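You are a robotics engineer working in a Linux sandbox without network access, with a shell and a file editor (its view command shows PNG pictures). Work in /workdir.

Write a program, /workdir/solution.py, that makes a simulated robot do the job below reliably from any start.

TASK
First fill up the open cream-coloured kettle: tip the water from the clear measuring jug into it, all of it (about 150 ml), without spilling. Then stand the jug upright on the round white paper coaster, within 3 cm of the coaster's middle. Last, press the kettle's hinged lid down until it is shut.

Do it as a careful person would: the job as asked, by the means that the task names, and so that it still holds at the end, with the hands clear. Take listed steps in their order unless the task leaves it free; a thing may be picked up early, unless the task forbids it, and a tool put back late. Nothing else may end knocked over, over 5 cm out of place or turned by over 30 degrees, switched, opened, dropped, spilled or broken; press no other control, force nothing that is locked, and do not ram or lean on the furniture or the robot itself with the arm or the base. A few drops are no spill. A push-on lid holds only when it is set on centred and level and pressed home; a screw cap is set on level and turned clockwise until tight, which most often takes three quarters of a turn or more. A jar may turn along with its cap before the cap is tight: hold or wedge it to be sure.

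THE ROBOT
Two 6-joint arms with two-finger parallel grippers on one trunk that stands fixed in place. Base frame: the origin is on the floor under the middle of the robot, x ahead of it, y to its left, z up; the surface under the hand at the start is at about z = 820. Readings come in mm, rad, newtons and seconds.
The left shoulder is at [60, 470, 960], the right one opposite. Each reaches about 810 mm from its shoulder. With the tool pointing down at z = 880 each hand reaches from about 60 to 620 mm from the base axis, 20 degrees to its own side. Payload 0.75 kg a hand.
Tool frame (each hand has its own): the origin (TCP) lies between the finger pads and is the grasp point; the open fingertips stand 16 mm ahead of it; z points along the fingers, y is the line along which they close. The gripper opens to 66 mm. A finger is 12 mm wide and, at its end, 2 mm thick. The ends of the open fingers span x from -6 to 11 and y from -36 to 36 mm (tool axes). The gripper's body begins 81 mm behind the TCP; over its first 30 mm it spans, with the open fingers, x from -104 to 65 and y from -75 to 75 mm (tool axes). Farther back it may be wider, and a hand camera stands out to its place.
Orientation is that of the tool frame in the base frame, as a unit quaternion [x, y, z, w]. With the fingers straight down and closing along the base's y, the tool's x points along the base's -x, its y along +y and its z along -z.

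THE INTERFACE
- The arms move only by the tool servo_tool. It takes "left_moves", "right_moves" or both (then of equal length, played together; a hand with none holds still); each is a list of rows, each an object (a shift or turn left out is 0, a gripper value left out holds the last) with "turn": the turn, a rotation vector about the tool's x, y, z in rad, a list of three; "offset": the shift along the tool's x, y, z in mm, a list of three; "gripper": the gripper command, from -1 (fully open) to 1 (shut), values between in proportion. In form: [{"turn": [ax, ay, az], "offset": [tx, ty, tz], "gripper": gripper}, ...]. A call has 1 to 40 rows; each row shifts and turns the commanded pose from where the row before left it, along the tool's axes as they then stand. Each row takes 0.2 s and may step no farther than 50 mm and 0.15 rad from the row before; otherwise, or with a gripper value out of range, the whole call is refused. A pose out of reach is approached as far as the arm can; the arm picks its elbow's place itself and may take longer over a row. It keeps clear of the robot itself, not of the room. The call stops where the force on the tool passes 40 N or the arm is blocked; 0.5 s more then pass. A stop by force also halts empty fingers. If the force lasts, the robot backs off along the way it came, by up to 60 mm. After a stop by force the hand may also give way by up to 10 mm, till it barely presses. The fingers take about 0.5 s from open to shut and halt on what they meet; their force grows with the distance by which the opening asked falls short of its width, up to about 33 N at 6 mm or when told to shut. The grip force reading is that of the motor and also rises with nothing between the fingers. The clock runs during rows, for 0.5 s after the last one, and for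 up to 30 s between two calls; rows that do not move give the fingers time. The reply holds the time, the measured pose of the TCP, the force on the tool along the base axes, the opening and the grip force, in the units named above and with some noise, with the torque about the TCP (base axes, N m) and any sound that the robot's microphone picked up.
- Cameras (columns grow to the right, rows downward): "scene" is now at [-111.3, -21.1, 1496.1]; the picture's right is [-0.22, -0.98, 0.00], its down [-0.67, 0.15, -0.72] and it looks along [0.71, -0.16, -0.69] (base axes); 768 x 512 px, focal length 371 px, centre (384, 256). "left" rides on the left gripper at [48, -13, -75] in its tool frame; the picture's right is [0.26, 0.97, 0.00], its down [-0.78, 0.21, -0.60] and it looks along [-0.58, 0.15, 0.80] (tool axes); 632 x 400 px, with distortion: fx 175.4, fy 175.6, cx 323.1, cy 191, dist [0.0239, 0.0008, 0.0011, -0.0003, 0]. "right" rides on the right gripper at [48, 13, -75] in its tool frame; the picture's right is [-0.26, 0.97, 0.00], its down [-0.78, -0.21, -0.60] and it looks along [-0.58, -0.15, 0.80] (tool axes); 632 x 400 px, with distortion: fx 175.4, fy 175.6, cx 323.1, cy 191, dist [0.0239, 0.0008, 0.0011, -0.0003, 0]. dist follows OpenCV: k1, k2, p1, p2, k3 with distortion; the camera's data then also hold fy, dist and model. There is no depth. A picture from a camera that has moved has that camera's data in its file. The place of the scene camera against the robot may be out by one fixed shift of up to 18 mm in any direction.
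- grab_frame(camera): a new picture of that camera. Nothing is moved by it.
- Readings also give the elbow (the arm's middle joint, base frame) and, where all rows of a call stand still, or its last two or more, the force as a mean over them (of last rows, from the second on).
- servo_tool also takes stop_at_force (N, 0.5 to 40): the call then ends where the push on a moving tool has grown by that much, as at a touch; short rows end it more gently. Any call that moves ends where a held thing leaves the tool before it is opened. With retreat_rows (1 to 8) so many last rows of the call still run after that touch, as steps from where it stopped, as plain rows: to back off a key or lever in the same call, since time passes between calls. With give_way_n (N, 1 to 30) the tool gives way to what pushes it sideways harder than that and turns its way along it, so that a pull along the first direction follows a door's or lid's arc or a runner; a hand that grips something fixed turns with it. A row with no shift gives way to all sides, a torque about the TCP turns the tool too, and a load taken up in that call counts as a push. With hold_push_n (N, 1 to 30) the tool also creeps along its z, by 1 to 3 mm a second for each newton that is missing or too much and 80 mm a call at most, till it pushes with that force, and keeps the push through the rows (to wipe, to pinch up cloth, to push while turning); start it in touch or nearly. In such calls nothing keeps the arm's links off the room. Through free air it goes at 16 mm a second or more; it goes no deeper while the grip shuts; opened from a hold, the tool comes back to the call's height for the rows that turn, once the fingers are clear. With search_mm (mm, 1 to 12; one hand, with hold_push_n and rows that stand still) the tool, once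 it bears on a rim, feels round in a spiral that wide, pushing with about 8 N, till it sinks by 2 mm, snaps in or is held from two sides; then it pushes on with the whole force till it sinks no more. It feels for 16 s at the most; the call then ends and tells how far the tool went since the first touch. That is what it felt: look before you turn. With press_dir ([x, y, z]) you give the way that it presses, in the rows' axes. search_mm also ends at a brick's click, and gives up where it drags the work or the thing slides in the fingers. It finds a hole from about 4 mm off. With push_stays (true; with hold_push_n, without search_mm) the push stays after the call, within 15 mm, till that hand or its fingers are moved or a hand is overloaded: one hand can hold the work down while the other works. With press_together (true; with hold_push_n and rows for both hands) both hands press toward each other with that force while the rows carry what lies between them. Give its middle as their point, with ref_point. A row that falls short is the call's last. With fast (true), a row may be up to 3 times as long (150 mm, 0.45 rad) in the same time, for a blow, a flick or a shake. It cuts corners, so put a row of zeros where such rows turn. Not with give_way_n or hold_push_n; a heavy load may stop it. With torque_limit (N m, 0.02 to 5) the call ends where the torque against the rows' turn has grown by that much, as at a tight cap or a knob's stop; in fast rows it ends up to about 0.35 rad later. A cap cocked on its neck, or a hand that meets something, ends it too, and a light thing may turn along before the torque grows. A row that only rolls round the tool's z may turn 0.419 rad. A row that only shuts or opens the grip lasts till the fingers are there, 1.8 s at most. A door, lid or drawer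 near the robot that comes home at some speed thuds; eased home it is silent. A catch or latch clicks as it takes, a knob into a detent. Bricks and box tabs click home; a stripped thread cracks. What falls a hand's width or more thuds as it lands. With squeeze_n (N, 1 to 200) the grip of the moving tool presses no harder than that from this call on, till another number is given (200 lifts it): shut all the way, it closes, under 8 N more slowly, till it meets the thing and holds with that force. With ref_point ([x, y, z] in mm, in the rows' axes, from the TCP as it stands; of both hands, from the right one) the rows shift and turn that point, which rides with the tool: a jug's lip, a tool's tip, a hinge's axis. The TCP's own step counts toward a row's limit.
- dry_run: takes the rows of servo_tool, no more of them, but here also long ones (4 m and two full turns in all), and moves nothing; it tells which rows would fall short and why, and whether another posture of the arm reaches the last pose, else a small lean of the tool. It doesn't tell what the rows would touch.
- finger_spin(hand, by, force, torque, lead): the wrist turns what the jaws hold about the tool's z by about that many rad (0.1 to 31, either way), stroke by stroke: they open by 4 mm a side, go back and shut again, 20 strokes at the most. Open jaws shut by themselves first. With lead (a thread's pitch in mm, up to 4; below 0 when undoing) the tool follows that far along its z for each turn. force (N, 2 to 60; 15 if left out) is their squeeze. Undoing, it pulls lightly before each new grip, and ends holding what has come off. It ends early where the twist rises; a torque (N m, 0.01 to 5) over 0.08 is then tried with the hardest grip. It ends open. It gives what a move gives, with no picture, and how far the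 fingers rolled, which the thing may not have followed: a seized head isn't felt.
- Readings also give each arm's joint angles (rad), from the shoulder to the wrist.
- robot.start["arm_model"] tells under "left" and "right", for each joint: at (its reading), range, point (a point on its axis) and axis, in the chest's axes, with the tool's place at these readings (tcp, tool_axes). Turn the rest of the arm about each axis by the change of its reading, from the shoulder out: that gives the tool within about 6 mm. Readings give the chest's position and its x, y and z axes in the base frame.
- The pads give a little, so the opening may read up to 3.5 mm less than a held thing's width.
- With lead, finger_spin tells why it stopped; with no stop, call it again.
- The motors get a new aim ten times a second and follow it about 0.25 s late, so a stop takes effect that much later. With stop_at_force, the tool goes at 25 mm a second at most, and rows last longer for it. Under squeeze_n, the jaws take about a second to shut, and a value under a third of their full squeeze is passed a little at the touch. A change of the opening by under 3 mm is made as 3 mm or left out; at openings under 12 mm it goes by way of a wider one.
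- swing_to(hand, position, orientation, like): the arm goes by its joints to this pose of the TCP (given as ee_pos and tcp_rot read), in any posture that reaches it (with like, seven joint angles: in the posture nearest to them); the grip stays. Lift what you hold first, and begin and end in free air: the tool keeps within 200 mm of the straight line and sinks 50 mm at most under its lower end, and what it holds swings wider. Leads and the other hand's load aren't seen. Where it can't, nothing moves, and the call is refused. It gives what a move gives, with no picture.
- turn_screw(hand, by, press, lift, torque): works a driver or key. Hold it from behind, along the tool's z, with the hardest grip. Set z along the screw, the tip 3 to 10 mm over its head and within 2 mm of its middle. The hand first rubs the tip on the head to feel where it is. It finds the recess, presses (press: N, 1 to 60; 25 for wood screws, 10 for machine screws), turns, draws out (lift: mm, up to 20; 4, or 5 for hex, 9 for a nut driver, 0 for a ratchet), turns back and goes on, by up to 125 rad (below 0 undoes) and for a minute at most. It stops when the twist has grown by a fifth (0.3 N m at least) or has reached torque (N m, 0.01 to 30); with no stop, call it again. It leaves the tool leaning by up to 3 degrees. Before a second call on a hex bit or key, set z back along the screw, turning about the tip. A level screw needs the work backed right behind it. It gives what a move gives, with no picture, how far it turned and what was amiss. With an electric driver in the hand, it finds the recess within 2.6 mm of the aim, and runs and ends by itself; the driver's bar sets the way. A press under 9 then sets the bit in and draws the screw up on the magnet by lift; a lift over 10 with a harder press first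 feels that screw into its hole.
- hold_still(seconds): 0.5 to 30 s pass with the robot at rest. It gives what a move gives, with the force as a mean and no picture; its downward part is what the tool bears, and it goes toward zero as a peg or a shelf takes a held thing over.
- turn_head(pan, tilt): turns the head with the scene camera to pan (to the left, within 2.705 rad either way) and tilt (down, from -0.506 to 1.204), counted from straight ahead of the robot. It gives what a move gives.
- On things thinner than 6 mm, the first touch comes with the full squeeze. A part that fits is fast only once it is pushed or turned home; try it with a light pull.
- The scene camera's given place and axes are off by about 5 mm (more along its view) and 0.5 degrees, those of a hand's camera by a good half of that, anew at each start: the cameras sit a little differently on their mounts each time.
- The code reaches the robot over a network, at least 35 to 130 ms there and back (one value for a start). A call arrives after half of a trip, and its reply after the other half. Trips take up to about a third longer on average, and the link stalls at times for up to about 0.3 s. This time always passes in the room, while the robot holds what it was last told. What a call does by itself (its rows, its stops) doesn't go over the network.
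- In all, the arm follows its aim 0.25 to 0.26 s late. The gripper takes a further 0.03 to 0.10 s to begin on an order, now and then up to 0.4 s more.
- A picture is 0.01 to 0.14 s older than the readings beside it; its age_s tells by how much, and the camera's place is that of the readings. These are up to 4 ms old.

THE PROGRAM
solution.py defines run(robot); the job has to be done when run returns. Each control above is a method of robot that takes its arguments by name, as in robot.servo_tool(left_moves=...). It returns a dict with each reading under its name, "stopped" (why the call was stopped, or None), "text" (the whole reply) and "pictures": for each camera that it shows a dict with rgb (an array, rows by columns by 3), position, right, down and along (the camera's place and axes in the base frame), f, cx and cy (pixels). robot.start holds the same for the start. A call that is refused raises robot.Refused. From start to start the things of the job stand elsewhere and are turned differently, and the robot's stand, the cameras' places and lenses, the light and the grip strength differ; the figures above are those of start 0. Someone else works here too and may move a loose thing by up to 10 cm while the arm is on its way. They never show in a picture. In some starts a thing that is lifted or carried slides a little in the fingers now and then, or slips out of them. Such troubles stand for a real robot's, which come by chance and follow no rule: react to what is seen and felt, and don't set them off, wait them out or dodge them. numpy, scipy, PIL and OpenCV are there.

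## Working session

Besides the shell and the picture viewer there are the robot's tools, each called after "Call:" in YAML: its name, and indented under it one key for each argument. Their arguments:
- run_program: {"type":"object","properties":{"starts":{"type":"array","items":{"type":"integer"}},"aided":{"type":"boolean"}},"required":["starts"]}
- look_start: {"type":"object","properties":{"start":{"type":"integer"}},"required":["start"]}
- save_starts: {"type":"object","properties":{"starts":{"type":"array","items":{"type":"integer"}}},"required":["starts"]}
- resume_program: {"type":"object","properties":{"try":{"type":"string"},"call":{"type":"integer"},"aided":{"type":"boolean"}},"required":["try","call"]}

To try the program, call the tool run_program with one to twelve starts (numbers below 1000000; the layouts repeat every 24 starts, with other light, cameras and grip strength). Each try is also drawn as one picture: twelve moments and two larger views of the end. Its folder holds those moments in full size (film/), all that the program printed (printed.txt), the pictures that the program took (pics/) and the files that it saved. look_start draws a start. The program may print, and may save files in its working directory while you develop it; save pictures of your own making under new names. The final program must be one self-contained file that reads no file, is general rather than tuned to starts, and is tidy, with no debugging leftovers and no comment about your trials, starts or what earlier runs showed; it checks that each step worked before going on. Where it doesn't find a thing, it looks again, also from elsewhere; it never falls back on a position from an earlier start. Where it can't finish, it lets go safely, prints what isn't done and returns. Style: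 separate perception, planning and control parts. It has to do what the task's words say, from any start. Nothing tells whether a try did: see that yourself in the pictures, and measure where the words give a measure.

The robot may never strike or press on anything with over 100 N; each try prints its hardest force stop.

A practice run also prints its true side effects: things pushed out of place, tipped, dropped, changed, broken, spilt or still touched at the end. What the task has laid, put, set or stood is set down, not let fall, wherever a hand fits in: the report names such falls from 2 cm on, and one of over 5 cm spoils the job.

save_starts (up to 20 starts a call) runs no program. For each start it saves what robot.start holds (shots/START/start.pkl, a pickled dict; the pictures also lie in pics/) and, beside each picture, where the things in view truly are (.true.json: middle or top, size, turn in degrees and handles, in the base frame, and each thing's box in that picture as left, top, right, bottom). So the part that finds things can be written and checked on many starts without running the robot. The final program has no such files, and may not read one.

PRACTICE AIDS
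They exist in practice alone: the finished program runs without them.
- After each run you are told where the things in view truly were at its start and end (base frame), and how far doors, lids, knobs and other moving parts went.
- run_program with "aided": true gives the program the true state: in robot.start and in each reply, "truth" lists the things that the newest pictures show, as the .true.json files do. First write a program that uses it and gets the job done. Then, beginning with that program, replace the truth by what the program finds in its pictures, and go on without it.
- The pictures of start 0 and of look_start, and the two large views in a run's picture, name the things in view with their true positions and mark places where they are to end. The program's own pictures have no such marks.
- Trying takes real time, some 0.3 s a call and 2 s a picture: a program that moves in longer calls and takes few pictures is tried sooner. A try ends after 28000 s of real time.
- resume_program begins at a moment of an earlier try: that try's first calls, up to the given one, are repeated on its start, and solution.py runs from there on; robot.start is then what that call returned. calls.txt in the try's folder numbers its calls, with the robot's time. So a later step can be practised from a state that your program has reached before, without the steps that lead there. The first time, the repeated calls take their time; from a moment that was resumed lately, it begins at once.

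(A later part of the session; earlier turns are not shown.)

```bash
cd /workdir && cat src/d_*.py
```

```text
# ======================================================================================
# Planning: the arm
# ======================================================================================

HANDS = ("left", "right")
SHOULDER = {"left": np.array([60.0, 470.0, 960.0]), "right": np.array([60.0, -470.0, 960.0])}
UPPER_ARM, FOREARM, HAND, ELBOW_CRANK = 305.8, 300.0, 200.0, 0.196
JOINT_LOW = np.array([-3.05, -1.81, 0.03, -3.05, -1.83, -3.05])
JOINT_HIGH = np.array([3.05, 1.22, 3.10, 3.05, 2.19, 3.05])
WRIST_TO_TOOL = shift([HAND, 0, 0]) @ turn(1, np.pi / 2)

# Balls (x, y, z, radius) that cover the hand, in the tool frame, and points that cover the jug.
FINGER_BALLS = np.array([(0, side * y, z, r) for side in (-1, 1)
                         for y, z, r in ((19, 10, 7), (24, -15, 12), (30, -45, 20))], float)
BODY_BALLS = np.array([(x, y, -93, 17) for x in (-17, 17) for y in (-60, -30, 0, 30, 60)]
                      + [(-80, 0, -108, 30), (-48, 0, -115, 20), (50, 13, -85, 17), (50, -13, -85, 17),
                         (0, 0, -130, 38), (0, 0, -165, 38), (0, 0, -200, 42)], float)
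JUG_POINTS = np.concatenate([wall_points(JUG, np.arange(n) * 2 * np.pi / n, np.full(n, z))
                             for z, n in ((0, 10), (45, 10), (90, 10), (120, 12), (JUG.height, 20))])


def other(hand):
    return HANDS[hand == "left"]


def tool_pose(hand, q):
    """Forward kinematics; q is waist, shoulder, elbow, forearm roll, wrist pitch and tool roll."""
    waist, shoulder, elbow, roll, pitch, spin = np.moveaxis(q, -1, 0)
    return (shift(SHOULDER[hand]) @ turn(2, waist) @ turn(1, shoulder + ELBOW_CRANK - np.pi / 2)
            @ shift([UPPER_ARM, 0, 0]) @ turn(1, elbow - ELBOW_CRANK) @ shift([FOREARM, 0, 0])
            @ turn(0, roll) @ turn(1, pitch) @ turn(0, spin) @ WRIST_TO_TOOL)


def posture(hand, tool):
    """Inverse kinematics, elbow up: the joint angles, the elbow's place and the shoulder-to-wrist span."""
    wrist = tool @ inverse(WRIST_TO_TOOL)
    v = place(wrist) - SHOULDER[hand]
    span = norm(v)
    bend = np.arccos(np.clip((span ** 2 - UPPER_ARM ** 2 - FOREARM ** 2) / (2 * UPPER_ARM * FOREARM), -1, 1))
    waist = np.arctan2(v[..., 1], v[..., 0])
    slope = (np.arctan2(np.hypot(v[..., 0], v[..., 1]), v[..., 2])
             - np.arctan2(FOREARM * np.sin(bend), UPPER_ARM + FOREARM * np.cos(bend)))
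    m = turn(1, np.pi / 2 - slope - bend) @ turn(2, -waist) @ wrist
    q = np.stack([waist, slope - ELBOW_CRANK, bend + ELBOW_CRANK, np.arctan2(m[..., 1, 0], -m[..., 2, 0]),
                  np.arccos(np.clip(m[..., 0, 0], -1, 1)), np.arctan2(m[..., 0, 1], m[..., 0, 2])], -1)
    elbow = SHOULDER[hand] + UPPER_ARM * (np.sin(slope)[..., None] * toward(waist) + np.cos(slope)[..., None] * UP)
    return q, elbow, span


def about_shoulder(hand, tools, angles):
    """Tool poses after the shoulder has been lowered by these angles."""
    axes = toward(posture(hand, tools)[0][..., 0] + np.pi / 2) * np.asarray(angles)[..., None]
    return shift(SHOULDER[hand]) @ twist(np.concatenate([0 * axes, axes], -1)) @ shift(-SHOULDER[hand]) @ tools


def joint_room(hand, tool):
    """Room is a margin on a common scale: 1 and more is easy, below 0 is impossible."""
    q, _, span = posture(hand, tool)
    to_limit = np.minimum(q - JOINT_LOW, JOINT_HIGH - q).min(-1)
    return np.minimum.reduce([(597 - span) / 22, (to_limit - 0.05) / 0.2, (q[..., 4] - 0.2) / 0.25])


def gap_room(gap):
    return (gap - 3) / 22


def arm_balls(hand, tool):
    """Middles and radii of balls that cover the fingers, the hand and the forearm, in that order."""
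    balls = np.concatenate([FINGER_BALLS, BODY_BALLS])
    wrist = place(tool) - HAND * tool[..., :3, 2]
    share = np.array([0.15, 0.3, 0.45, 0.6, 0.8, 1.0])[:, None]
    forearm = wrist[..., None, :] + share * (posture(hand, tool)[1] - wrist)[..., None, :]
    return np.concatenate([apply(tool, balls[:, :3]), forearm], -2), np.r_[balls[:, 3], np.full(len(share), 42.0)]


def from_balls(points, middles, radii):
    gap = np.inf
    for middle, radius in zip(middles, radii):
        gap = np.minimum(gap, norm(points - middle) - radius)
    return gap


class Space:
    """What one arm has to keep clear of: kettle, mugs, counter, trunk, and any poses of the jug and of the other arm."""

    def __init__(self, hand, world, jugs=(), other_tools=()):
        self.hand, self.world, self.jugs = hand, world, jugs
        self.kettle, self.opening, self.mugs = world.kettle, world.opening, world.mugs
        self.other_arms = [arm_balls(other(hand), tool) for tool in other_tools]

    def from_things(self, points):
        local = apply(inverse(self.kettle), points)
        gaps = [from_kettle_body(local), from_lid(local, self.opening)]
        gaps += [from_jug(apply(inverse(jug), points)) for jug in self.jugs]
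        gaps += [from_wall(points - mug, MUG) for mug in self.mugs]
        gaps += [from_balls(points, middles[1::3], radii[1::3] + 45) for middles, radii in self.other_arms]
        return np.minimum.reduce(gaps)

    def room(self, tool, held=None, gripping=None):
        """Room at tool poses; held is the tool's pose in the jug it carries, gripping the jug it is taking."""
        balls, radii = arm_balls(self.hand, tool)
        trunk = np.hypot(balls[..., 0] + 120, balls[..., 1]) - 90
        gap = np.minimum.reduce([self.from_things(balls), balls[..., 2] - COUNTER - 8, trunk]) - radii
        if gripping is not None:
            n = len(FINGER_BALLS)
            to_jug = from_jug(apply(inverse(gripping), balls[..., n:, :])) - radii[n:] + 18
            gap[..., n:] = np.minimum(gap[..., n:], to_jug)
        gap = gap.min(-1)
        if held is not None:
            points = apply(tool @ inverse(held), JUG_POINTS)
            gap = np.minimum(gap, np.minimum(self.from_things(points), points[..., 2] - COUNTER).min(-1))
        return np.minimum(joint_room(self.hand, tool), gap_room(gap))

    def search_path(self, start, end, spread, to_tool, held=None, bounds=None):
        """Bend the straight way from start to end until it has room. Returns the tool's path and its least room."""
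        rng = np.random.default_rng(0)
        middle = np.array([start + (end - start) / 3, start + (end - start) * 2 / 3])
        spread = np.array([spread, spread], float)
        best = middle
        for _ in range(6):
            controls = middle + spread * rng.normal(size=(70, 2, len(start))) * rng.uniform(0.2, 1.2, (70, 1, 1))
            controls[0] = best
            if bounds is not None:
                controls = np.clip(controls, *bounds)
            paths = to_tool(bezier(start, controls, end))
            room = self.room(paths, held)
            strides = np.abs(np.diff(posture(self.hand, paths)[0], axis=1))
            room[:, 1:] = np.minimum(room[:, 1:], (0.9 - strides.max(-1)) / 0.3)
            length = norm(np.diff(place(paths), axis=1)).sum(1) + 60 * strides.sum((1, 2))
            wanted = np.minimum(1.4, np.minimum(room[0, 0], room[0, -1]) + 4 * np.sin(np.linspace(0, np.pi, room.shape[1])))
            short = np.maximum(wanted - room, 0)
            order = np.argsort((short ** 2).sum(1) + 5 * short.max(1) + length / 400)
            best, middle = controls[order[0]], controls[order[:7]].mean(0)
            spread = 0.5 * spread + 0.6 * controls[order[:7]].std(0)
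            if short[order[0]].max() < 0.15:
                break
        return paths[order[0]], room[order[0], 2:-1].min()

    def free_path(self, start, end):
        """A way for the empty hand, planned in the joints."""
        a, b = posture(self.hand, start)[0], posture(self.hand, end)[0]
        return self.search_path(a, b, [0.3, 0.5, 0.4, 0.3, 0.4, 0.2], lambda q: tool_pose(self.hand, q))

    def carry_path(self, held, start, end):
        """A way for the held jug between two of its poses that never tips it farther than it is at one of them."""
        pivot = shift(place(held))
        a, b = (np.r_[place(jug @ pivot), jug_angles(jug)] for jug in (start, end))
        bounds = (np.array([-np.inf, -np.inf, min(a[2], b[2]), -np.inf, -0.1, -0.35]),
                  np.array([np.inf, np.inf, np.inf, np.inf, max(a[4], b[4], 0.1), 0.35]))

        def to_tool(v):
            return shift(v[..., :3]) @ turn(2, v[..., 3]) @ turn(1, v[..., 4]) @ turn(0, v[..., 5]) @ inverse(pivot) @ held

        swing = wrap(b[3] - a[3])
        found = []
        for swing in [swing] + [swing - 2 * np.pi * np.sign(swing)] * int(abs(swing) > 2.3):
            b[3] = a[3] + swing
            found.append(self.search_path(a, b, [110, 110, 130, 0.4, 0.3, 0.12], to_tool, held, bounds))
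        return max(found, key=lambda path_and_room: path_and_room[1])


def jug_angles(jug):
    """Heading, tip toward the spout and sideways roll; good for any tip."""
    side = jug[:3, 1]
    yaw, roll = np.arctan2(-side[0], side[1]), np.arcsin(side[2])
    rest = turn(2, -yaw) @ jug @ turn(0, -roll)
    tip = np.arctan2(rest[0, 2], rest[0, 0])
    return yaw, tip, np.arctan2(*(turn(1, -tip) @ turn(2, -yaw) @ jug)[[2, 1], 1])


def bezier(start, controls, end, count=20):
    t = np.linspace(0, 1, count)[:, None]
    return ((1 - t) ** 3 * start + 3 * t * (1 - t) ** 2 * controls[:, None, 0]
            + 3 * t ** 2 * (1 - t) * controls[:, None, 1] + t ** 3 * end)


# ======================================================================================
# Planning: grips, pour and hand-overs
# ======================================================================================

Grip = namedtuple("Grip", "pose on_handle cost")       # pose: the tool in the jug's frame
Pour = namedtuple("Pour", "azimuth lip margin")        # lip: its place in the kettle's frame
Move = namedtuple("Move", "hand grip target")          # take the jug and stand it at target

APPROACH, LIFT = 65.0, 40.0
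POUR_START, POUR_END = 45 * DEG, 103 * DEG
STREAM_SPEED, STREAM_RADIUS = 300.0, 8.0
HAND_OVER_COST, EXTRA_MOVE_COST, HOPELESS = 0.15, 0.4, -3.0

HANDLE_GRIPS = [Grip(shift([HANDLE_X, 0, 101 - dip / 6]) @ pointing(side * np.pi / 2, dip * DEG, roll)
                     @ shift([0, 0, 8]), True, cost)
                for side in (-1, 1) for roll in (0, np.pi) for dip, cost in ((2, 0.1), (12, 0), (25, 0.05), (40, 0.25))]
RIM_GRIPS = [Grip(turn(2, at * DEG) @ shift([JUG.top - 2, 0, JUG.height - 14]) @ turn(1, 4 * DEG)
                  @ pointing(-np.pi / 2, (90 + slant) * DEG, roll), False, 0.5 + abs(slant) / 200)
             for at in (-130, -95, -60, 60, 95, 130) for slant in (-30, 0, 30) for roll in (0, np.pi)]


def grip_poses(grips):
    return np.array([grip.pose for grip in grips])


def take_room(space, jugs, grips):
    """Room for taking (or leaving) standing jugs with each of the grips: jugs x grips."""
    jugs = jugs[..., None, None, :, :]
    tools = jugs @ grip_poses(grips)[:, None] @ shift(vec(0, 0, [0, -APPROACH / 2, -APPROACH]))
    lifted = shift(LIFT * UP) @ tools[..., 0, :, :]
    return np.minimum(space.room(tools, gripping=jugs).min(-1), joint_room(space.hand, lifted))


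def plan_stand_off(space, jug, grip):
    """A tool pose short of the grip, from which the hand's camera shows the whole jug."""
    back, up = np.array(list(itertools.product((125, 105, 85, APPROACH), (0, 30, 60)))).T
    tools = shift(up[:, None] * UP) @ jug @ grip.pose @ shift(vec(0, 0, -back))
    return tools[(np.minimum(space.room(tools), 1.2) + back / 150 - up / 300).argmax()]


def pour_poses(kettle, azimuth, lip, tips):
    """The jug's poses at these tips; its lip starts higher, so that its belly clears the kettle's rim."""
    rise = np.interp(tips, [45 * DEG, 62 * DEG, 80 * DEG], [30, 12, 0])
    rise = np.maximum(rise - np.maximum(lip[..., None, 2] - KETTLE.height - 40, 0), 0)
    lips = apply(kettle, lip[..., None, :] + rise[..., None] * UP)
    return shift(lips) @ turn(2, azimuth) @ turn(1, tips) @ shift(-JUG_LIP)


POUR_TIPS = np.array([POUR_START, 60 * DEG, 75 * DEG, 90 * DEG, POUR_END])


def pour_options(kettle):
    """For each direction, the place for the lip that leaves most margin to the lid and to the mouth's edge."""
    lips = np.array(list(itertools.product(np.arange(0, 41, 5.0), np.arange(-20, 21, 5.0),
                                           KETTLE.height + np.array([30, 42, 55, 70]))))
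    fall = lips[:, 2] - KETTLE.height
    options = []
    for relative in np.arange(80, 281, 10) * DEG:
        points = apply(pour_poses(np.eye(4), relative, lips, POUR_TIPS), JUG_POINTS)
        gap = np.minimum(from_kettle_body(points), from_lid(points)).min((-1, -2))
        landing = lips + STREAM_SPEED * np.sqrt(2 * (fall + 10) / 9810)[:, None] * toward(relative)
        inside = KETTLE_MOUTH - STREAM_RADIUS - np.maximum(norm(lips[:, :2]), norm(landing[:, :2]))
        margin = np.minimum(gap, inside) - 0.03 * fall
        best = margin.argmax()
        options.append(Pour(heading(kettle) + relative, lips[best], margin[best]))
    return options


def pour_worth(space, options, grips):
    """How good it is to pour with each grip in each of the ways: grips x options."""
    jugs = np.array([pour_poses(space.kettle, o.azimuth, o.lip, POUR_TIPS) for o in options])
    tools = jugs[None] @ grip_poses(grips)[:, None, None]
    strides = np.abs(np.diff(posture(space.hand, tools)[0], axis=2)).max((-1, -2))
    room = np.minimum(space.room(tools).min(-1), (1.2 - strides) / 0.4)
    return joined(room, np.array([(o.margin - 8) / 20 for o in options]))


def way_to_pour(space, grip, jug, pour):
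    start = pour_poses(space.kettle, pour.azimuth, pour.lip, POUR_TIPS)[0]
    return space.carry_path(grip.pose, jug, start)


def first_that_holds(ranked, true_worth, tries=8):
    """Check (hoped worth, choice) pairs, best first, until no unchecked one can beat the best checked."""
    best = (HOPELESS, None)
    for hoped, choice in sorted(ranked, key=lambda pair: -pair[0])[:tries]:
        if hoped < best[0] + 0.08:
            break
        best = max(best, (hoped + joined(true_worth(choice) + 0.2) - 1, choice), key=lambda pair: pair[0])
    return best


def joined(*rooms):
    """The worth of steps that all have to work: each tight one takes some off, an impossible one spoils it."""
    return 1 - sum(np.maximum(1 - r, 0) ** 2 + 10 * (r < 0) for r in rooms)


def costs(grips):
    return np.array([grip.cost for grip in grips])


def standing_poses(world):
    """The jug on each free spot in every heading, where it is well clear of the kettle."""
    yaws = np.arange(24) * 15 * DEG
    poses = standing(world.spots[:, None, 0], world.spots[:, None, 1], yaws[None, :], COUNTER).reshape(-1, 4, 4)
    points = np.concatenate([JUG_POINTS[::2], [(HANDLE_X, 0, 40), (HANDLE_X, 0, 130)]])
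    return poses[from_kettle_body(apply(inverse(world.kettle) @ poses, points)).min(-1) > 25]


def move_effort(jug, targets):
    return norm(place(targets) - place(jug)) / 1500 + np.abs(wrap(heading(targets) - heading(jug))) / 25


def carry_room(space, grip, start, end):
    lift = shift(LIFT * UP)
    return space.carry_path(grip.pose, lift @ start, lift @ end)[1]


def best_move(spaces, jug, targets, worth_there):
    """The best Move of the standing jug to one of the targets; worth_there(hand, grips) is targets x grips."""
    grips, ranked = HANDLE_GRIPS + RIM_GRIPS, []
    for hand, space in spaces.items():
        here = take_room(space, jug, grips)
        usable = [grip for grip, room in zip(grips, here) if room > 0]
        if usable:
            worth = (worth_there(hand, usable) + joined(here[here > 0]) - 1 - costs(usable)
                     - move_effort(jug, targets)[:, None])
            ranked += [(worth[t, g], Move(hand, usable[g], targets[t]))
                       for g in range(len(usable)) for t in np.argsort(-worth[:, g])[:2]]
    return first_that_holds(ranked, lambda move: carry_room(spaces[move.hand], move.grip, jug, move.target), 14)


def best_stopover(spaces, jug, targets, worth):
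    """The best Move to one of these poses on the counter, from which the job goes on with the given worth."""
    keep = np.argsort(move_effort(jug, targets) - worth)[:50]
    targets, worth = targets[keep], worth[keep] - EXTRA_MOVE_COST
    return best_move(spaces, jug, targets, lambda hand, grips:
                     worth[:, None] + joined(take_room(spaces[hand], targets, grips)) - 1)


def plan_pour(world):
    """A Move without target, to pour with; or one that brings the jug to where it can be poured from; or None."""
    jug, spaces = world.jug, {hand: Space(hand, world) for hand in HANDS}
    options = pour_options(world.kettle)
    pouring, ranked = {}, []
    for hand, cost in zip(HANDS, (0, HAND_OVER_COST)):
        pouring[hand] = pour_worth(spaces[hand], options, HANDLE_GRIPS) - costs(HANDLE_GRIPS)[:, None] - cost
        worth = pouring[hand] + joined(take_room(spaces[hand], jug, HANDLE_GRIPS))[:, None] - 1
        ranked += [(worth[g, o], (hand, HANDLE_GRIPS[g], options[o]))
                   for g in range(len(HANDLE_GRIPS)) for o in np.argsort(-worth[g])[:2]]
    direct, choice = first_that_holds(ranked, lambda c: way_to_pour(spaces[c[0]], c[1], shift(LIFT * UP) @ jug, c[2])[1])
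    if direct < 1 - EXTRA_MOVE_COST - HAND_OVER_COST - 0.15:
        targets = standing_poses(world)
        worth = np.full(len(targets), -np.inf)
        for hand in HANDS:
            by_grip = pouring[hand].max(1)
            good = np.argsort(-by_grip)[:6]
            there = joined(take_room(spaces[hand], targets, [HANDLE_GRIPS[i] for i in good])) - 1
            worth = np.maximum(worth, (there + by_grip[good]).max(1))
        staged, move = best_stopover(spaces, jug, targets, worth)
        if staged > direct:
            return move
    return choice and Move(choice[0], choice[1], None)


def choose_pour(space, grip, jug):
    """The best way to pour from the jug in the hand, or None."""
    options = pour_options(space.kettle)
    worth = pour_worth(space, options, [grip])[0]
    return first_that_holds(list(zip(worth, options)), lambda pour: way_to_pour(space, grip, jug, pour)[1])[1]


def on_coaster(world):
    return world.coaster @ turn(2, np.arange(36) * 10 * DEG)


def coaster_worth(space, grips):
    """For each heading on the coaster and each grip; the hand had better stay on the robot's side of it."""
    targets = on_coaster(space.world)
    ahead = place(targets[:, None] @ grip_poses(grips) @ shift([0, 0, -100]))[..., 0] - place(space.world.coaster)[0]
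    return joined(take_room(space, targets, grips)) - np.maximum(ahead + 90, 0) / 150


def plan_onto_coaster(space, grip, jug):
    """The pose on the coaster for the jug in this hand, or None if the hand does not get there with ease."""
    targets = on_coaster(space.world)
    worth = coaster_worth(space, [grip])[:, 0] - move_effort(jug, targets) / 3
    worth, target = first_that_holds(list(zip(worth, targets)), lambda target: carry_room(space, grip, jug, target))
    return target if worth > 0 else None


def plan_hand_over(space, grip, jug):
    """A pose on the counter for the jug in this hand, if possible one from which the other hand can go on; or None."""
    world = space.world
    helper = Space(other(space.hand), world)
    targets = standing_poses(world)
    worth = joined(take_room(space, targets, [grip])[:, 0]) - norm(place(targets) - world.spots[0]) / 1500
    keep = np.argsort(-worth)[:120]
    targets, worth = targets[keep], worth[keep] - move_effort(jug, targets[keep]) / 3
    grips = HANDLE_GRIPS + RIM_GRIPS[::3]
    onward = 1 if world.coaster is None else coaster_worth(helper, grips).max(0)
    worth += np.maximum((joined(take_room(helper, targets, grips)) + onward - costs(grips)).max(1) - 2, -1.5)
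    return first_that_holds(list(zip(worth, targets)), lambda target: carry_room(space, grip, jug, target), 20)[1]


def plan_to_coaster(world):
    """A Move that stands the jug on the coaster, or else one that brings it within the other hand's reach; or None."""
    if world.coaster is None:
        return None
    spaces = {hand: Space(hand, world) for hand in HANDS}
    move = best_move(spaces, world.jug, on_coaster(world), lambda hand, grips: coaster_worth(spaces[hand], grips))[1]
    if move is None:
        targets = standing_poses(world)
        worth = np.max([(joined(take_room(space, targets, HANDLE_GRIPS)) - 1
                         + coaster_worth(space, HANDLE_GRIPS).max(0)).max(1) for space in spaces.values()], 0)
        move = best_stopover(spaces, world.jug, targets, worth)[1]
    return move


# ======================================================================================
# Planning: the lid and places to look from
# ======================================================================================

FINGERTIP = 16.0
PUSH_RADIUS, PUSH_SIDE, LID_TOP, LID_HOVER = 80.0, 30.0, 8.0, 45.0
PUSH_ANGLES = np.array([108, 95, 82, 70, 55, 40, 25, 12, 0]) * DEG


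def lid_push_poses(kettle, orientation, side, openings):
    """Tool poses with the shut fingers' tips on the lid, beside its knob, at these openings of the lid."""
    tips = place(kettle @ lid_frame(openings) @ shift([PUSH_RADIUS, side * PUSH_SIDE, LID_TOP]))
    return shift(tips) @ orientation @ shift([0, 0, -FINGERTIP])


def plan_lid(world, tools):
    """A hand and its tool's poses for pushing the lid shut, or None."""
    kettle = world.kettle
    angles = itertools.product(np.arange(-180, 180, 15), (45, 55, 65, 78), (0, 90, 180, -90))
    azimuth, dip, roll = np.array(list(angles)).T * DEG
    orientations = pointing(azimuth, dip, roll)
    count, ranked = len(FINGER_BALLS), []
    for hand, side in itertools.product(HANDS, (-1, 1)):
        poses = lid_push_poses(kettle, orientations[:, None], side, PUSH_ANGLES)
        balls, radii = arm_balls(hand, poses)
        local = apply(inverse(kettle), balls)
        gap = from_kettle_body(local[..., count:, :]) - radii[count:]
        for i, angle in enumerate(PUSH_ANGLES):
            gap[:, i] = np.minimum(gap[:, i], from_lid(local[:, i, count:], min(angle, LID_OPEN)) - radii[count:])
        shaft = apply(inverse(kettle) @ poses[:, 0], vec(0, 0, [10, -15, -40]))
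        shaft_gap = (from_lid(shaft) - [6, 10, 18]).min(-1)
        room = np.minimum(joint_room(hand, poses), gap_room(gap.min(-1))).min(-1)
        worth = joined(room - 0.3, gap_room(shaft_gap) + 0.2) - np.cos(dip) / 2 - np.abs(roll) / 30
        ranked += [(worth[i], (hand, poses[i])) for i in np.argsort(-worth)[:4]]

    def way_room(choice):
        hand, poses = choice
        return Space(hand, world, [world.jug], [tools[other(hand)]]).free_path(tools[hand], shift(LID_HOVER * UP) @ poses[0])[1]

    return first_that_holds(ranked, way_room)[1]


HAND_CAMERA = np.array([48.0, 0.0, -75.0])
KETTLE_POINTS = np.concatenate([wall_points(KETTLE, ROUND[:-1:6], np.full(10, z)) for z in (10, 100, KETTLE.height)])


def plan_vantage(space, tool, field, points, liking):
    """A pose for the empty hand whose camera shows the points, or None; liking(tools, sights) adds to their worth."""
    middle = (points.min(0) + points.max(0)) / 2
    azimuth, dip, distance = np.array(list(itertools.product(np.arange(24) * 15 * DEG, (0.2, 0.5, 0.8, 1.1), (270, 350)))).T
    roll, nod = np.array(list(itertools.product(np.arange(-3, 5) * 45 * DEG, (0.14, 0.35, 0.55)))).T
    sights = pointing(azimuth, dip)[:, :3, 2]
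    eyes = middle - distance[:, None] * sights
    tools = shift(eyes)[:, None] @ pointing(azimuth[:, None], dip[:, None], roll) @ turn(1, nod) @ shift(-HAND_CAMERA)
    rays = points[:, None] + np.arange(30, 210, 18.0)[:, None] * unit(eyes[:, None] - points)[:, :, None]
    gap = from_lid(apply(inverse(space.kettle), rays), space.opening)
    for middles, radii in space.other_arms:
        gap = np.minimum(gap, from_balls(rays, middles, radii))
    shown = (field(tools, points) & (gap.min(-1) > 8)[:, None]).mean(-1)
    balls, radii = arm_balls(space.hand, tools)
    over_clutter = gap_room((balls[..., 2] - radii).min(-1) - COUNTER - 75)
    worth = (joined(space.room(tools) - 0.5, over_clutter) + 3 * (shown - 1) + liking(tools, sights[:, None])
             - (distance[:, None] - 270) / 800).ravel()
    ranked = [(worth[i] - worth.max(), tools.reshape(-1, 4, 4)[i]) for i in np.argsort(-worth)[:12]]
    return first_that_holds(ranked, lambda goal: space.free_path(tool, goal)[1], 12)[1]


def plan_pour_vantage(space, tool, field, jug, scene_eye):
    """A vantage on kettle and jug across the scene camera's line of sight, and out of its way."""
    def liking(tools, sights):
        in_the_way = from_segment(arm_balls(space.hand, tools)[0], scene_eye, mouth).min(-1)
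        return norm(np.cross(sights, unit(mouth - scene_eye))) - np.maximum(1 - in_the_way / 160, 0)

    mouth = place(space.kettle) + KETTLE.height * UP
    points = np.concatenate([apply(space.kettle, KETTLE_POINTS), apply(jug, JUG_POINTS[::2])])
    return plan_vantage(space, tool, field, points, liking)


def plan_lid_vantage(space, tool, field, push):
    """A vantage on the kettle in much the posture of the push, so that the arm is off in much the same way."""
    def liking(tools, _):
        return -norm((posture(space.hand, tools)[0] - posture(space.hand, push)[0]) * [1, 1, 1, 0.7, 0.7, 0.4])

    return plan_vantage(space, tool, field, apply(space.kettle, KETTLE_POINTS), liking)
```

```bash
cd /workdir && cat src/e_*.py src/f_*.py
```

```text
# ======================================================================================
# Control
# ======================================================================================

# How far the shoulder hangs below its aim while it rises and while it sinks, in rad for each mm of reach.
RISING_LAG, SINKING_LAG = 7.5e-5, 1e-5


class Trouble(Exception):
    """A step did not work."""


class Slipped(Trouble):
    """The jug has left the hand."""


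def resample(path, speed, spin):
    """Poses 0.2 s apart along a path, starting and ending gently."""
    steps = untwist(inverse(path[:-1]) @ path[1:])
    effort = np.r_[0, np.cumsum(np.maximum(norm(steps[:, :3]) / speed, norm(steps[:, 3:]) / spin) + 1e-6)]
    count = int(np.ceil(effort[-1] / 0.2)) + 2
    pace = np.minimum(np.minimum(np.arange(1, count + 1), np.arange(count, 0, -1)), 3)
    at = np.interp(np.cumsum(pace) / pace.sum() * effort[-1], effort, np.arange(len(path)))
    index = np.minimum(at.astype(int), len(path) - 2)
    return path[index] @ twist(steps[index] * (at - index)[:, None])


class Rig:
    """The robot's arms, head and cameras.

    A soft arm trails its aim (the lag), and its tool lies somewhat off its reading (the error, which pictures tell)."""

    def __init__(self, robot):
        self.robot, self.state = robot, robot.start
        self.aim = {hand: self.reading(hand) for hand in HANDS}
        self.home = dict(self.aim)
        self.error = {hand: np.zeros(6) for hand in HANDS}
        self.clicks = 0

    def reading(self, hand):
        pose = shift(self.state[hand + "_ee_pos"])
        pose[:3, :3] = Rotation.from_quat(self.state[hand + "_tcp_rot"]).as_matrix()
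        return pose

    def tool(self, hand):
        return nudged(self.reading(hand), self.error[hand])

    def believe(self, hand, tool):
        self.error[hand] = gap_between(self.reading(hand), tool)

    def lag(self, hand):
        return gap_between(self.reading(hand), self.aim[hand])

    def width(self, hand):
        return self.state[hand + "_grip_width"]

    def picture(self, camera):
        return self.robot.grab_frame(camera=camera)["pictures"][camera]

    def wait(self, seconds):
        self.state = self.robot.hold_still(seconds=seconds)

    def turn_head(self, pan, tilt):
        self.state = self.robot.turn_head(pan=pan, tilt=tilt)

    def play(self, hand, aims, opening=None, **options):
        """Send aims, one a row; raises Trouble where the arm is stopped."""
        for first in range(0, len(aims), 40):
            part = aims[first:first + 40]
            steps = untwist(inverse(np.concatenate([self.aim[hand][None], part[:-1]])) @ part)
            rows = [{"offset": step[:3].tolist(), "turn": step[3:].tolist()} for step in steps]
            if opening is not None:
                rows[0]["gripper"] = float(np.clip(1 - opening / 33, -1, 1))
            try:
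                self.state = self.robot.servo_tool(**{hand + "_moves": rows}, **options)
            except self.robot.Refused as why:
                raise Trouble(f"a move of the {hand} arm was refused: {why}")
            self.clicks += "click" in self.state["text"]
            fell_short = "out of reach" in self.state["text"]
            self.aim[hand] = self.reading(hand) if fell_short or self.state["stopped"] else part[-1]
            if self.state["stopped"]:
                raise (Slipped if "left the tool" in self.state["stopped"] else Trouble)(self.state["stopped"])
            if fell_short:
                return

    def follow(self, hand, path, speed, spin, fine=True, opening=None):
        """Lead the tool from where it is along the path.

        The aims allow for the shoulder's friction; on a fine move also for all the lag that the arm has now."""
        path = np.concatenate([self.tool(hand)[None], np.reshape(path, (-1, 4, 4))])
        poses = nudged(np.concatenate([path[:1], resample(path, speed, spin), path[-1:]]), -self.error[hand])
        shoulder = posture(hand, poses)[0][:, 1]
        now = posture(hand, self.aim[hand])[0][1] - shoulder[0]
        leads = [now, now]
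        for change, reach in zip(np.diff(shoulder), norm((place(poses[1:]) - SHOULDER[hand])[:, :2])):
            rising, sinking = -RISING_LAG * reach, -SINKING_LAG * reach
            if fine:
                rising, sinking = min(rising, now), max(sinking, min(now, 0.005))
            leads.append(leads[-1] if abs(change) < 3e-4 else rising if change < 0 else sinking)
        rest = gap_between(about_shoulder(hand, poses[0], now), self.aim[hand])
        share = np.linspace(1, fine, len(poses))[1:, None]
        self.play(hand, nudged(about_shoulder(hand, poses[1:], np.convolve(leads, np.ones(3) / 3, "valid")), share * rest), opening)

    def miss(self, hand, goal):
        """How far the tool is from the goal; a turn counts by what it does 100 mm away."""
        return norm(gap_between(self.tool(hand), goal) * [1, 1, 1, 100, 100, 100])

    def reach(self, hand, goal, within, tries=3):
        """Move straight to a goal near by, correcting the aim until the tool is there."""
        for _ in range(tries):
            if self.miss(hand, goal) > within:
                self.follow(hand, goal, 60, 0.3)

    def step_down(self, hand, by):
        """Lower the aim, so that the tool sinks or presses harder. Returns how far it sank."""
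        before = place(self.reading(hand))[2]
        self.play(hand, blend(self.aim[hand], shift(-by * UP) @ self.aim[hand], 2))
        return before - place(self.reading(hand))[2]

    def set_fingers(self, hand, opening):
        self.play(hand, np.array([self.aim[hand]] * 4), opening)


# ======================================================================================
# The job
# ======================================================================================

WIDE_OPEN = 66.0
# Doubts about a pose, in mm and rad: after a long move, after a short one, and between two stages of the pour.
FAR_DOUBT, NEAR_DOUBT, POUR_DOUBT = (13.0, 0.06), (4.0, 0.02), (6.0, 0.03)
POUR_STAGES = np.array([45, 57, 68, 78, 90, 103]) * DEG
EMPTY_TIP = 97 * DEG
ON_COASTER = 18.0
# The fingers' gap widens toward the palm, so their opening tells how deep the handle lies in them.
SNUG_OPENING = (5.0, 8.7)
ATTEMPTS = 8


def grip_opening(grip):
    return 30.0 if grip.on_handle else 46.0


class Job:
    def __init__(self, robot):
        self.rig, self.world = Rig(robot), World()
        self.holder = self.grip = None          # the hand that holds the jug, and how
        self.at_jug = None                      # the hand whose fingers are round the jug's handle or rim
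        self.calibrated = False
        self.fields = {hand: field_of(hand_view(robot.start["pictures"][hand], self.rig.tool(hand), WIDE_OPEN),
                                      self.rig.tool(hand)) for hand in HANDS}

    # ---- looking

    def held_jug(self):
        return None if self.holder is None else self.rig.tool(self.holder) @ inverse(self.grip.pose)

    def scene_view(self):
        view = View(self.rig.picture("scene"))
        view.pose[:3, 3] += self.world.camera_offset
        for hand in HANDS:
            middles, radii = arm_balls(hand, self.rig.tool(hand))
            view.hide_balls(middles, radii + 10)
        return view

    def hand_view(self, hand):
        view = hand_view(self.rig.picture(hand), self.rig.reading(hand), self.rig.width(hand))
        view.pose = self.rig.tool(hand) @ inverse(self.rig.reading(hand)) @ view.pose
        return view

    def glance(self):
        """Look with the scene camera. Returns the view, and whether something has been moved."""
        view = self.scene_view()
        changed = self.world.update(view, self.held_jug())
        if not self.world.all_in_view:
            raise Trouble("the jug or the kettle is out of sight")
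        return view, changed

    def glance_at_kettle(self, planned_for):
        view, _ = self.glance()
        if moved(planned_for, self.world.kettle):
            raise Trouble("the kettle has been moved")
        return view

    def survey(self):
        """Find jug and kettle, turning the head where they do not show. Returns the view."""
        pan, tilt = self.rig.robot.start["head pan, tilt"]
        for aside in (None, 0.35, -0.35, 0.0):
            if aside is not None:
                self.rig.turn_head(pan + aside, tilt)
            view = self.scene_view()
            self.world.update(view, self.held_jug())
            if self.world.all_in_view:
                if self.holder is None:
                    self.world.chart_counter(view)
                return view
        raise Trouble("the upright jug or the kettle was not found")

    def look_for_coaster(self):
        """Where the scene camera does not show the coaster, try the hands' cameras, which look from the sides."""
        world = self.world
        for hand in HANDS:
            if world.coaster is None:
                world.update_coaster(self.take_bearings(hand, JUG_LOOKS, world.jug, FAR_DOUBT, world.kettle_solid()), world.jug)
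        if world.coaster is None:
            raise Trouble("the coaster was not found")

    def take_bearings(self, hand, looks, pose, doubt, solids=(), view=None):
        """Correct the hand's pose by how its camera shows a thing whose pose is known. Returns the corrected view."""
        view, tool = view or self.hand_view(hand), self.rig.tool(hand)
        seen = locate([view], looks, pose, place(tool), doubt, solids)
        if seen.quality < LIKELY:
            raise Trouble(f"the {hand} hand's camera does not show what it should")
        correction = pose @ inverse(seen.pose)
        self.rig.believe(hand, correction @ tool)
        view.pose = correction @ view.pose
        return view

    def check_grip(self):
        """Make sure that the jug is still in the hand, and see how it lies there."""
        hand = self.holder
        tool = self.rig.tool(hand)
        seen = locate([self.hand_view(hand)], JUG_LOOKS, self.held_jug(), place(tool), (5.0, 0.05), self.world.kettle_solid())
        if self.rig.width(hand) < 0.5 and seen.quality < SURE:
            raise Slipped("the jug is not in the hand")
        if seen.quality > LIKELY:
            self.grip = self.grip._replace(pose=inverse(seen.pose) @ tool)

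    def watch_held_jug(self, views, doubt):
        """Correct the holding hand's pose by how other cameras show the jug. Returns whether they do."""
        jug = self.held_jug()
        seen = locate(views, JUG_LOOKS, jug, place(jug @ shift(JUG.height / 2 * UP)), doubt, self.world.kettle_solid())
        if seen.quality > LIKELY:
            self.rig.believe(self.holder, seen.pose @ self.grip.pose)
        return seen.quality > LIKELY

    def watch_pour(self, observer, kettle, doubt):
        """See where the jug is against the kettle: with the scene camera, and with the observing hand's if there is one."""
        rig, world = self.rig, self.world
        views = [self.glance_at_kettle(kettle)]
        if observer is not None:
            view = self.hand_view(observer)
            middles, radii = arm_balls(self.holder, rig.tool(self.holder))
            nearer = norm(middles - place(view.pose)) < norm(place(self.held_jug()) - place(view.pose)) + 30
            view.hide_balls(middles[nearer], radii[nearer] + 5)
            views.append(self.take_bearings(observer, kettle_looks(world.opening), world.kettle, doubt, view=view))
        if not self.watch_held_jug(views, doubt):
            raise Trouble("the jug does not show over the kettle")

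    # ---- moving the empty hand

    def space(self, hand):
        jug = self.world.jug if self.holder is None else self.held_jug()
        jugs = [] if jug is None or hand == self.holder else [jug]
        return Space(hand, self.world, jugs, [self.rig.tool(other(hand))])

    def travel(self, hand, goal, opening, least_room=0.0):
        if self.rig.miss(hand, goal) < 25:
            return
        path, room = self.space(hand).free_path(self.rig.tool(hand), goal)
        if room < least_room:
            raise Trouble(f"there is no free way for the {hand} hand")
        self.rig.follow(hand, path, 180, 0.6, False, opening)

    def go_home(self, hand):
        self.rig.error[hand] = np.zeros(6)
        self.travel(hand, self.rig.home[hand], WIDE_OPEN, -np.inf)

    def withdraw(self):
        """Open the fingers that are at the jug, draw them back, and clear the view."""
        hand, rig = self.at_jug, self.rig
        if hand is not None:
            rig.set_fingers(hand, grip_opening(self.grip))
            rig.follow(hand, shift(8 * UP) @ rig.tool(hand) @ shift([0, 0, -APPROACH]), 60, 0.3)
            self.at_jug = None
        for hand in HANDS:
            self.go_home(hand)

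    def post_observer(self, hand, jugs, scene_eye):
        """Bring the free hand to where it sees the jug in these poses. Returns the hand, or None if there is no such place."""
        space = Space(hand, self.world, [self.held_jug(), *jugs[[0, -1]]],
                      [jug @ self.grip.pose for jug in (self.held_jug(), *jugs[[0, -1]])])
        vantage = plan_pour_vantage(space, self.rig.tool(hand), self.fields[hand], jugs[1], scene_eye)
        if vantage is None:
            return None
        self.travel(hand, vantage, WIDE_OPEN)
        return hand

    # ---- handling the jug

    def reach_for_jug(self, plan):
        """Bring a hand before the jug, planning anew whenever a look changes what is known. Returns the Move."""
        world = self.world
        move = plan(world)
        for _ in range(5):
            if move is None:
                raise Trouble("no way to handle the jug was found")
            hand, grip, _ = move
            self.go_home(other(hand))
            self.travel(hand, plan_stand_off(self.space(hand), world.jug, grip), grip_opening(grip))
            if self.glance()[1]:
                move = plan(world)
                continue
            self.take_bearings(hand, JUG_LOOKS, world.jug, FAR_DOUBT, world.kettle_solid())
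            if not self.calibrated:
                # The scene camera's place is less certain than the hand's, so most of their difference is put down to it.
                by = -0.65 * self.rig.error[hand][:3] * [1, 1, 0]
                world.correct_camera(by)
                self.rig.error[hand][:3] += by
                self.calibrated, move = True, plan(world)
            if move is not None and move.hand == hand and move.grip is grip:
                return move
        raise Trouble("the things do not stay where they are")

    def steer_in(self, hand, goal):
        """Lead the open fingers round the handle or rim, by the hand's camera."""
        rig, world = self.rig, self.world

        def off_after_move_to(pose, speed):
            rig.follow(hand, pose, speed, 0.3, opening=grip_opening(self.grip))
            self.take_bearings(hand, JUG_LOOKS, world.jug, NEAR_DOUBT, world.kettle_solid())
            return np.abs(place(inverse(goal) @ rig.tool(hand)))

        for back in (75, 52, 48, 45, 42):
            aside = off_after_move_to(goal @ shift([0, 0, -back]), 60)[:2]
            if back < 60 and np.all(aside < [4.5, 3]):
                break
        if aside.max() > 8:
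            raise Trouble("the fingers do not line up with the jug")
        for _ in range(3):
            if np.all(off_after_move_to(goal, 45) < [7, 5, 4]):
                break

    def take(self, hand, grip):
        """From before the jug: go in, grip, and lift."""
        rig, world = self.rig, self.world
        self.at_jug, self.grip = hand, grip
        self.steer_in(hand, world.jug @ grip.pose)
        rig.set_fingers(hand, 0)
        for _ in range(2):
            if grip.on_handle and not SNUG_OPENING[0] < rig.width(hand) < SNUG_OPENING[1]:
                better = rig.tool(hand) @ shift([0, 0, 5 if rig.width(hand) > SNUG_OPENING[0] else -5])
                rig.set_fingers(hand, grip_opening(grip))
                rig.follow(hand, better, 45, 0.3)
                rig.set_fingers(hand, 0)
        if not 1 < rig.width(hand) < 13:
            raise Trouble("the fingers have missed their hold on the jug")
        self.holder, self.grip = hand, grip._replace(pose=inverse(world.jug) @ rig.tool(hand))
        world.jug = None
        self.check_grip()
        rig.reach(hand, shift(LIFT * UP) @ rig.tool(hand), 10)
        self.check_grip()

    def carry(self, path):
        self.rig.follow(self.holder, path, 130, 0.45, False)
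        self.check_grip()

    def touch_down(self):
        """Lower the jug until the counter bears it."""
        hand, rig = self.holder, self.rig
        rig.follow(hand, shift(-(place(self.held_jug())[2] - COUNTER - 6) * UP) @ rig.tool(hand), 35, 0.3)
        for _ in range(9):
            if rig.step_down(hand, 6) < 3 and rig.lag(hand)[2] < -3:
                return
        raise Trouble("the jug does not come to rest")

    def put(self, target):
        """Stand the held jug at the target. Returns without doing so if something is moved meanwhile."""
        hand, rig = self.holder, self.rig
        above = shift((LIFT + 15) * UP) @ target
        if rig.miss(hand, above @ self.grip.pose) > 25:
            rig.error[hand] = np.zeros(6)
            path, room = self.space(hand).carry_path(self.grip.pose, self.held_jug(), above)
            if room < -0.1:
                raise Trouble("there is no free way for the jug")
            self.carry(path)
        view = self.scene_view()
        if self.world.update(view, self.held_jug()):
            return
        self.watch_held_jug([view], (9.0, 0.03))
        rig.reach(hand, shift(28 * UP) @ target @ self.grip.pose, 6, 2)
        self.touch_down()
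        jug = self.held_jug()
        self.holder, self.world.jug = None, standing(*place(jug)[:2], heading(jug), COUNTER)
        self.withdraw()

    def put_aside(self):
        target = plan_hand_over(self.space(self.holder), self.grip, self.held_jug())
        if target is None:
            raise Trouble("there is no place to stand the jug")
        self.put(target)

    def pour(self, pour):
        """Tip the jug in stages, keeping its lip over the kettle's mouth. Returns whether it was tipped far enough."""
        hand, rig, kettle = self.holder, self.rig, self.world.kettle

        def jug_at(tips):
            return pour_poses(self.world.kettle, pour.azimuth, pour.lip, np.asarray(tips))

        path, _ = way_to_pour(self.space(hand), self.grip, self.held_jug(), pour)
        last_stretch = norm(place(path) - place(path[-1])) < 60
        self.carry(path[:max(last_stretch.argmax(), 1)])
        scene_eye = place(self.glance_at_kettle(kettle).pose)
        observer = self.post_observer(other(hand), jug_at(POUR_STAGES), scene_eye)
        self.watch_pour(observer, kettle, FAR_DOUBT)
        rig.follow(hand, np.concatenate([path[last_stretch][:-1], jug_at([POUR_START]) @ self.grip.pose]), 70, 0.3)
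        try:
            for tip, next_tip in zip(POUR_STAGES, POUR_STAGES[1:]):
                self.check_grip()
                self.watch_pour(observer, kettle, POUR_DOUBT)
                rig.follow(hand, jug_at(np.linspace(tip, next_tip, 4)[1:]) @ self.grip.pose, 40, 0.1)
            rig.wait(2)
            self.watch_pour(observer, kettle, POUR_DOUBT)
            return jug_angles(self.held_jug())[1] > EMPTY_TIP
        finally:
            tips = np.linspace(jug_angles(self.held_jug())[1], POUR_START, 10)[1:]
            rig.follow(hand, jug_at(tips) @ self.grip.pose, 80, 0.4)
            self.go_home(other(hand))

    def press_lid(self, hand, poses):
        """Swing the lid down and press on it. Returns whether its catch clicked or it was pressed hard."""
        rig, clicks = self.rig, self.rig.clicks
        rig.follow(hand, poses[1:-1], 45, 0.3)
        self.world.opening = 0.0
        rig.follow(hand, shift(5 * UP) @ poses[-1], 35, 0.3)
        try:
            for _ in range(12):
                if rig.clicks == clicks:
                    rig.step_down(hand, 5)
        except Trouble:
            return True
        return rig.clicks > clicks or rig.lag(hand)[2] < -30

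    # ---- the steps; each returns whether it is done, and is repeated until it is

    def fill_kettle(self):
        self.survey()
        if self.holder is None:
            move = self.reach_for_jug(plan_pour)
            self.take(move.hand, move.grip)
            if move.target is not None:
                self.put(move.target)
                return False
            self.glance()
        pour = choose_pour(self.space(self.holder), self.grip, self.held_jug())
        if pour is None:
            self.put_aside()
            return False
        return self.pour(pour)

    def stand_jug_on_coaster(self):
        world = self.world
        self.survey()
        if self.holder is not None:
            target = None if world.coaster is None else plan_onto_coaster(self.space(self.holder), self.grip, self.held_jug())
            if target is None:
                self.put_aside()
            else:
                self.put(target)
            return False
        self.look_for_coaster()
        if norm(place(world.jug) - place(world.coaster)) < ON_COASTER:
            return True
        move = self.reach_for_jug(plan_to_coaster)
        self.take(move.hand, move.grip)
        self.put(move.target)
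        return False

    def shut_lid(self):
        rig, world = self.rig, self.world
        world.opening = lid_opening(self.survey(), world.kettle)
        kettle, choice = world.kettle, plan_lid(world, {hand: rig.tool(hand) for hand in HANDS})
        if choice is None:
            raise Trouble("no hand reaches the lid")
        hand, poses = choice
        vantage = plan_lid_vantage(self.space(hand), rig.tool(hand), self.fields[hand], poses[0])
        if vantage is not None:
            self.travel(hand, vantage, WIDE_OPEN)
            self.glance_at_kettle(kettle)
            self.take_bearings(hand, kettle_looks(world.opening), kettle, FAR_DOUBT)
        self.travel(hand, shift(LID_HOVER * UP) @ poses[0], 0)
        self.glance_at_kettle(kettle)
        rig.reach(hand, poses[0], 8)
        pressed_home = self.press_lid(hand, poses)
        rig.follow(hand, shift(80 * UP) @ poses[-1], 60, 0.3, False)
        self.go_home(hand)
        world.opening = lid_opening(self.survey(), world.kettle)
        return pressed_home and world.opening == 0

    # ---- coping with trouble

    def attempt(self, step):
        """Try a step once. After trouble, get the hands clear, but for one that still holds the jug."""
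        try:
            return step()
        except Trouble as why:
            print("Trouble:", why)
            if isinstance(why, Slipped):
                self.holder = None
            if step != self.clear_hands:
                self.attempt(self.clear_hands)
            return False

    def clear_hands(self):
        if self.holder is not None:
            self.go_home(other(self.holder))
        elif self.world.kettle is not None:
            self.withdraw()

    def give_up(self):
        """Stand the jug down if it is still held, and take the hands away."""
        for _ in range(ATTEMPTS):
            if self.holder is not None:
                self.attempt(self.put_aside)
        self.attempt(self.clear_hands)


def run(robot):
    job = Job(robot)
    steps = [("fill the kettle", job.fill_kettle), ("stand the jug on the coaster", job.stand_jug_on_coaster),
             ("shut the lid", job.shut_lid), ("see that the jug is still on the coaster", job.stand_jug_on_coaster)]
    for index, (name, step) in enumerate(steps):
        if not any(job.attempt(step) for _ in range(ATTEMPTS)):
            job.give_up()
            print("Not done:", "; ".join(name for name, _ in steps[index:]))
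            return
        print("Done:", name)
```

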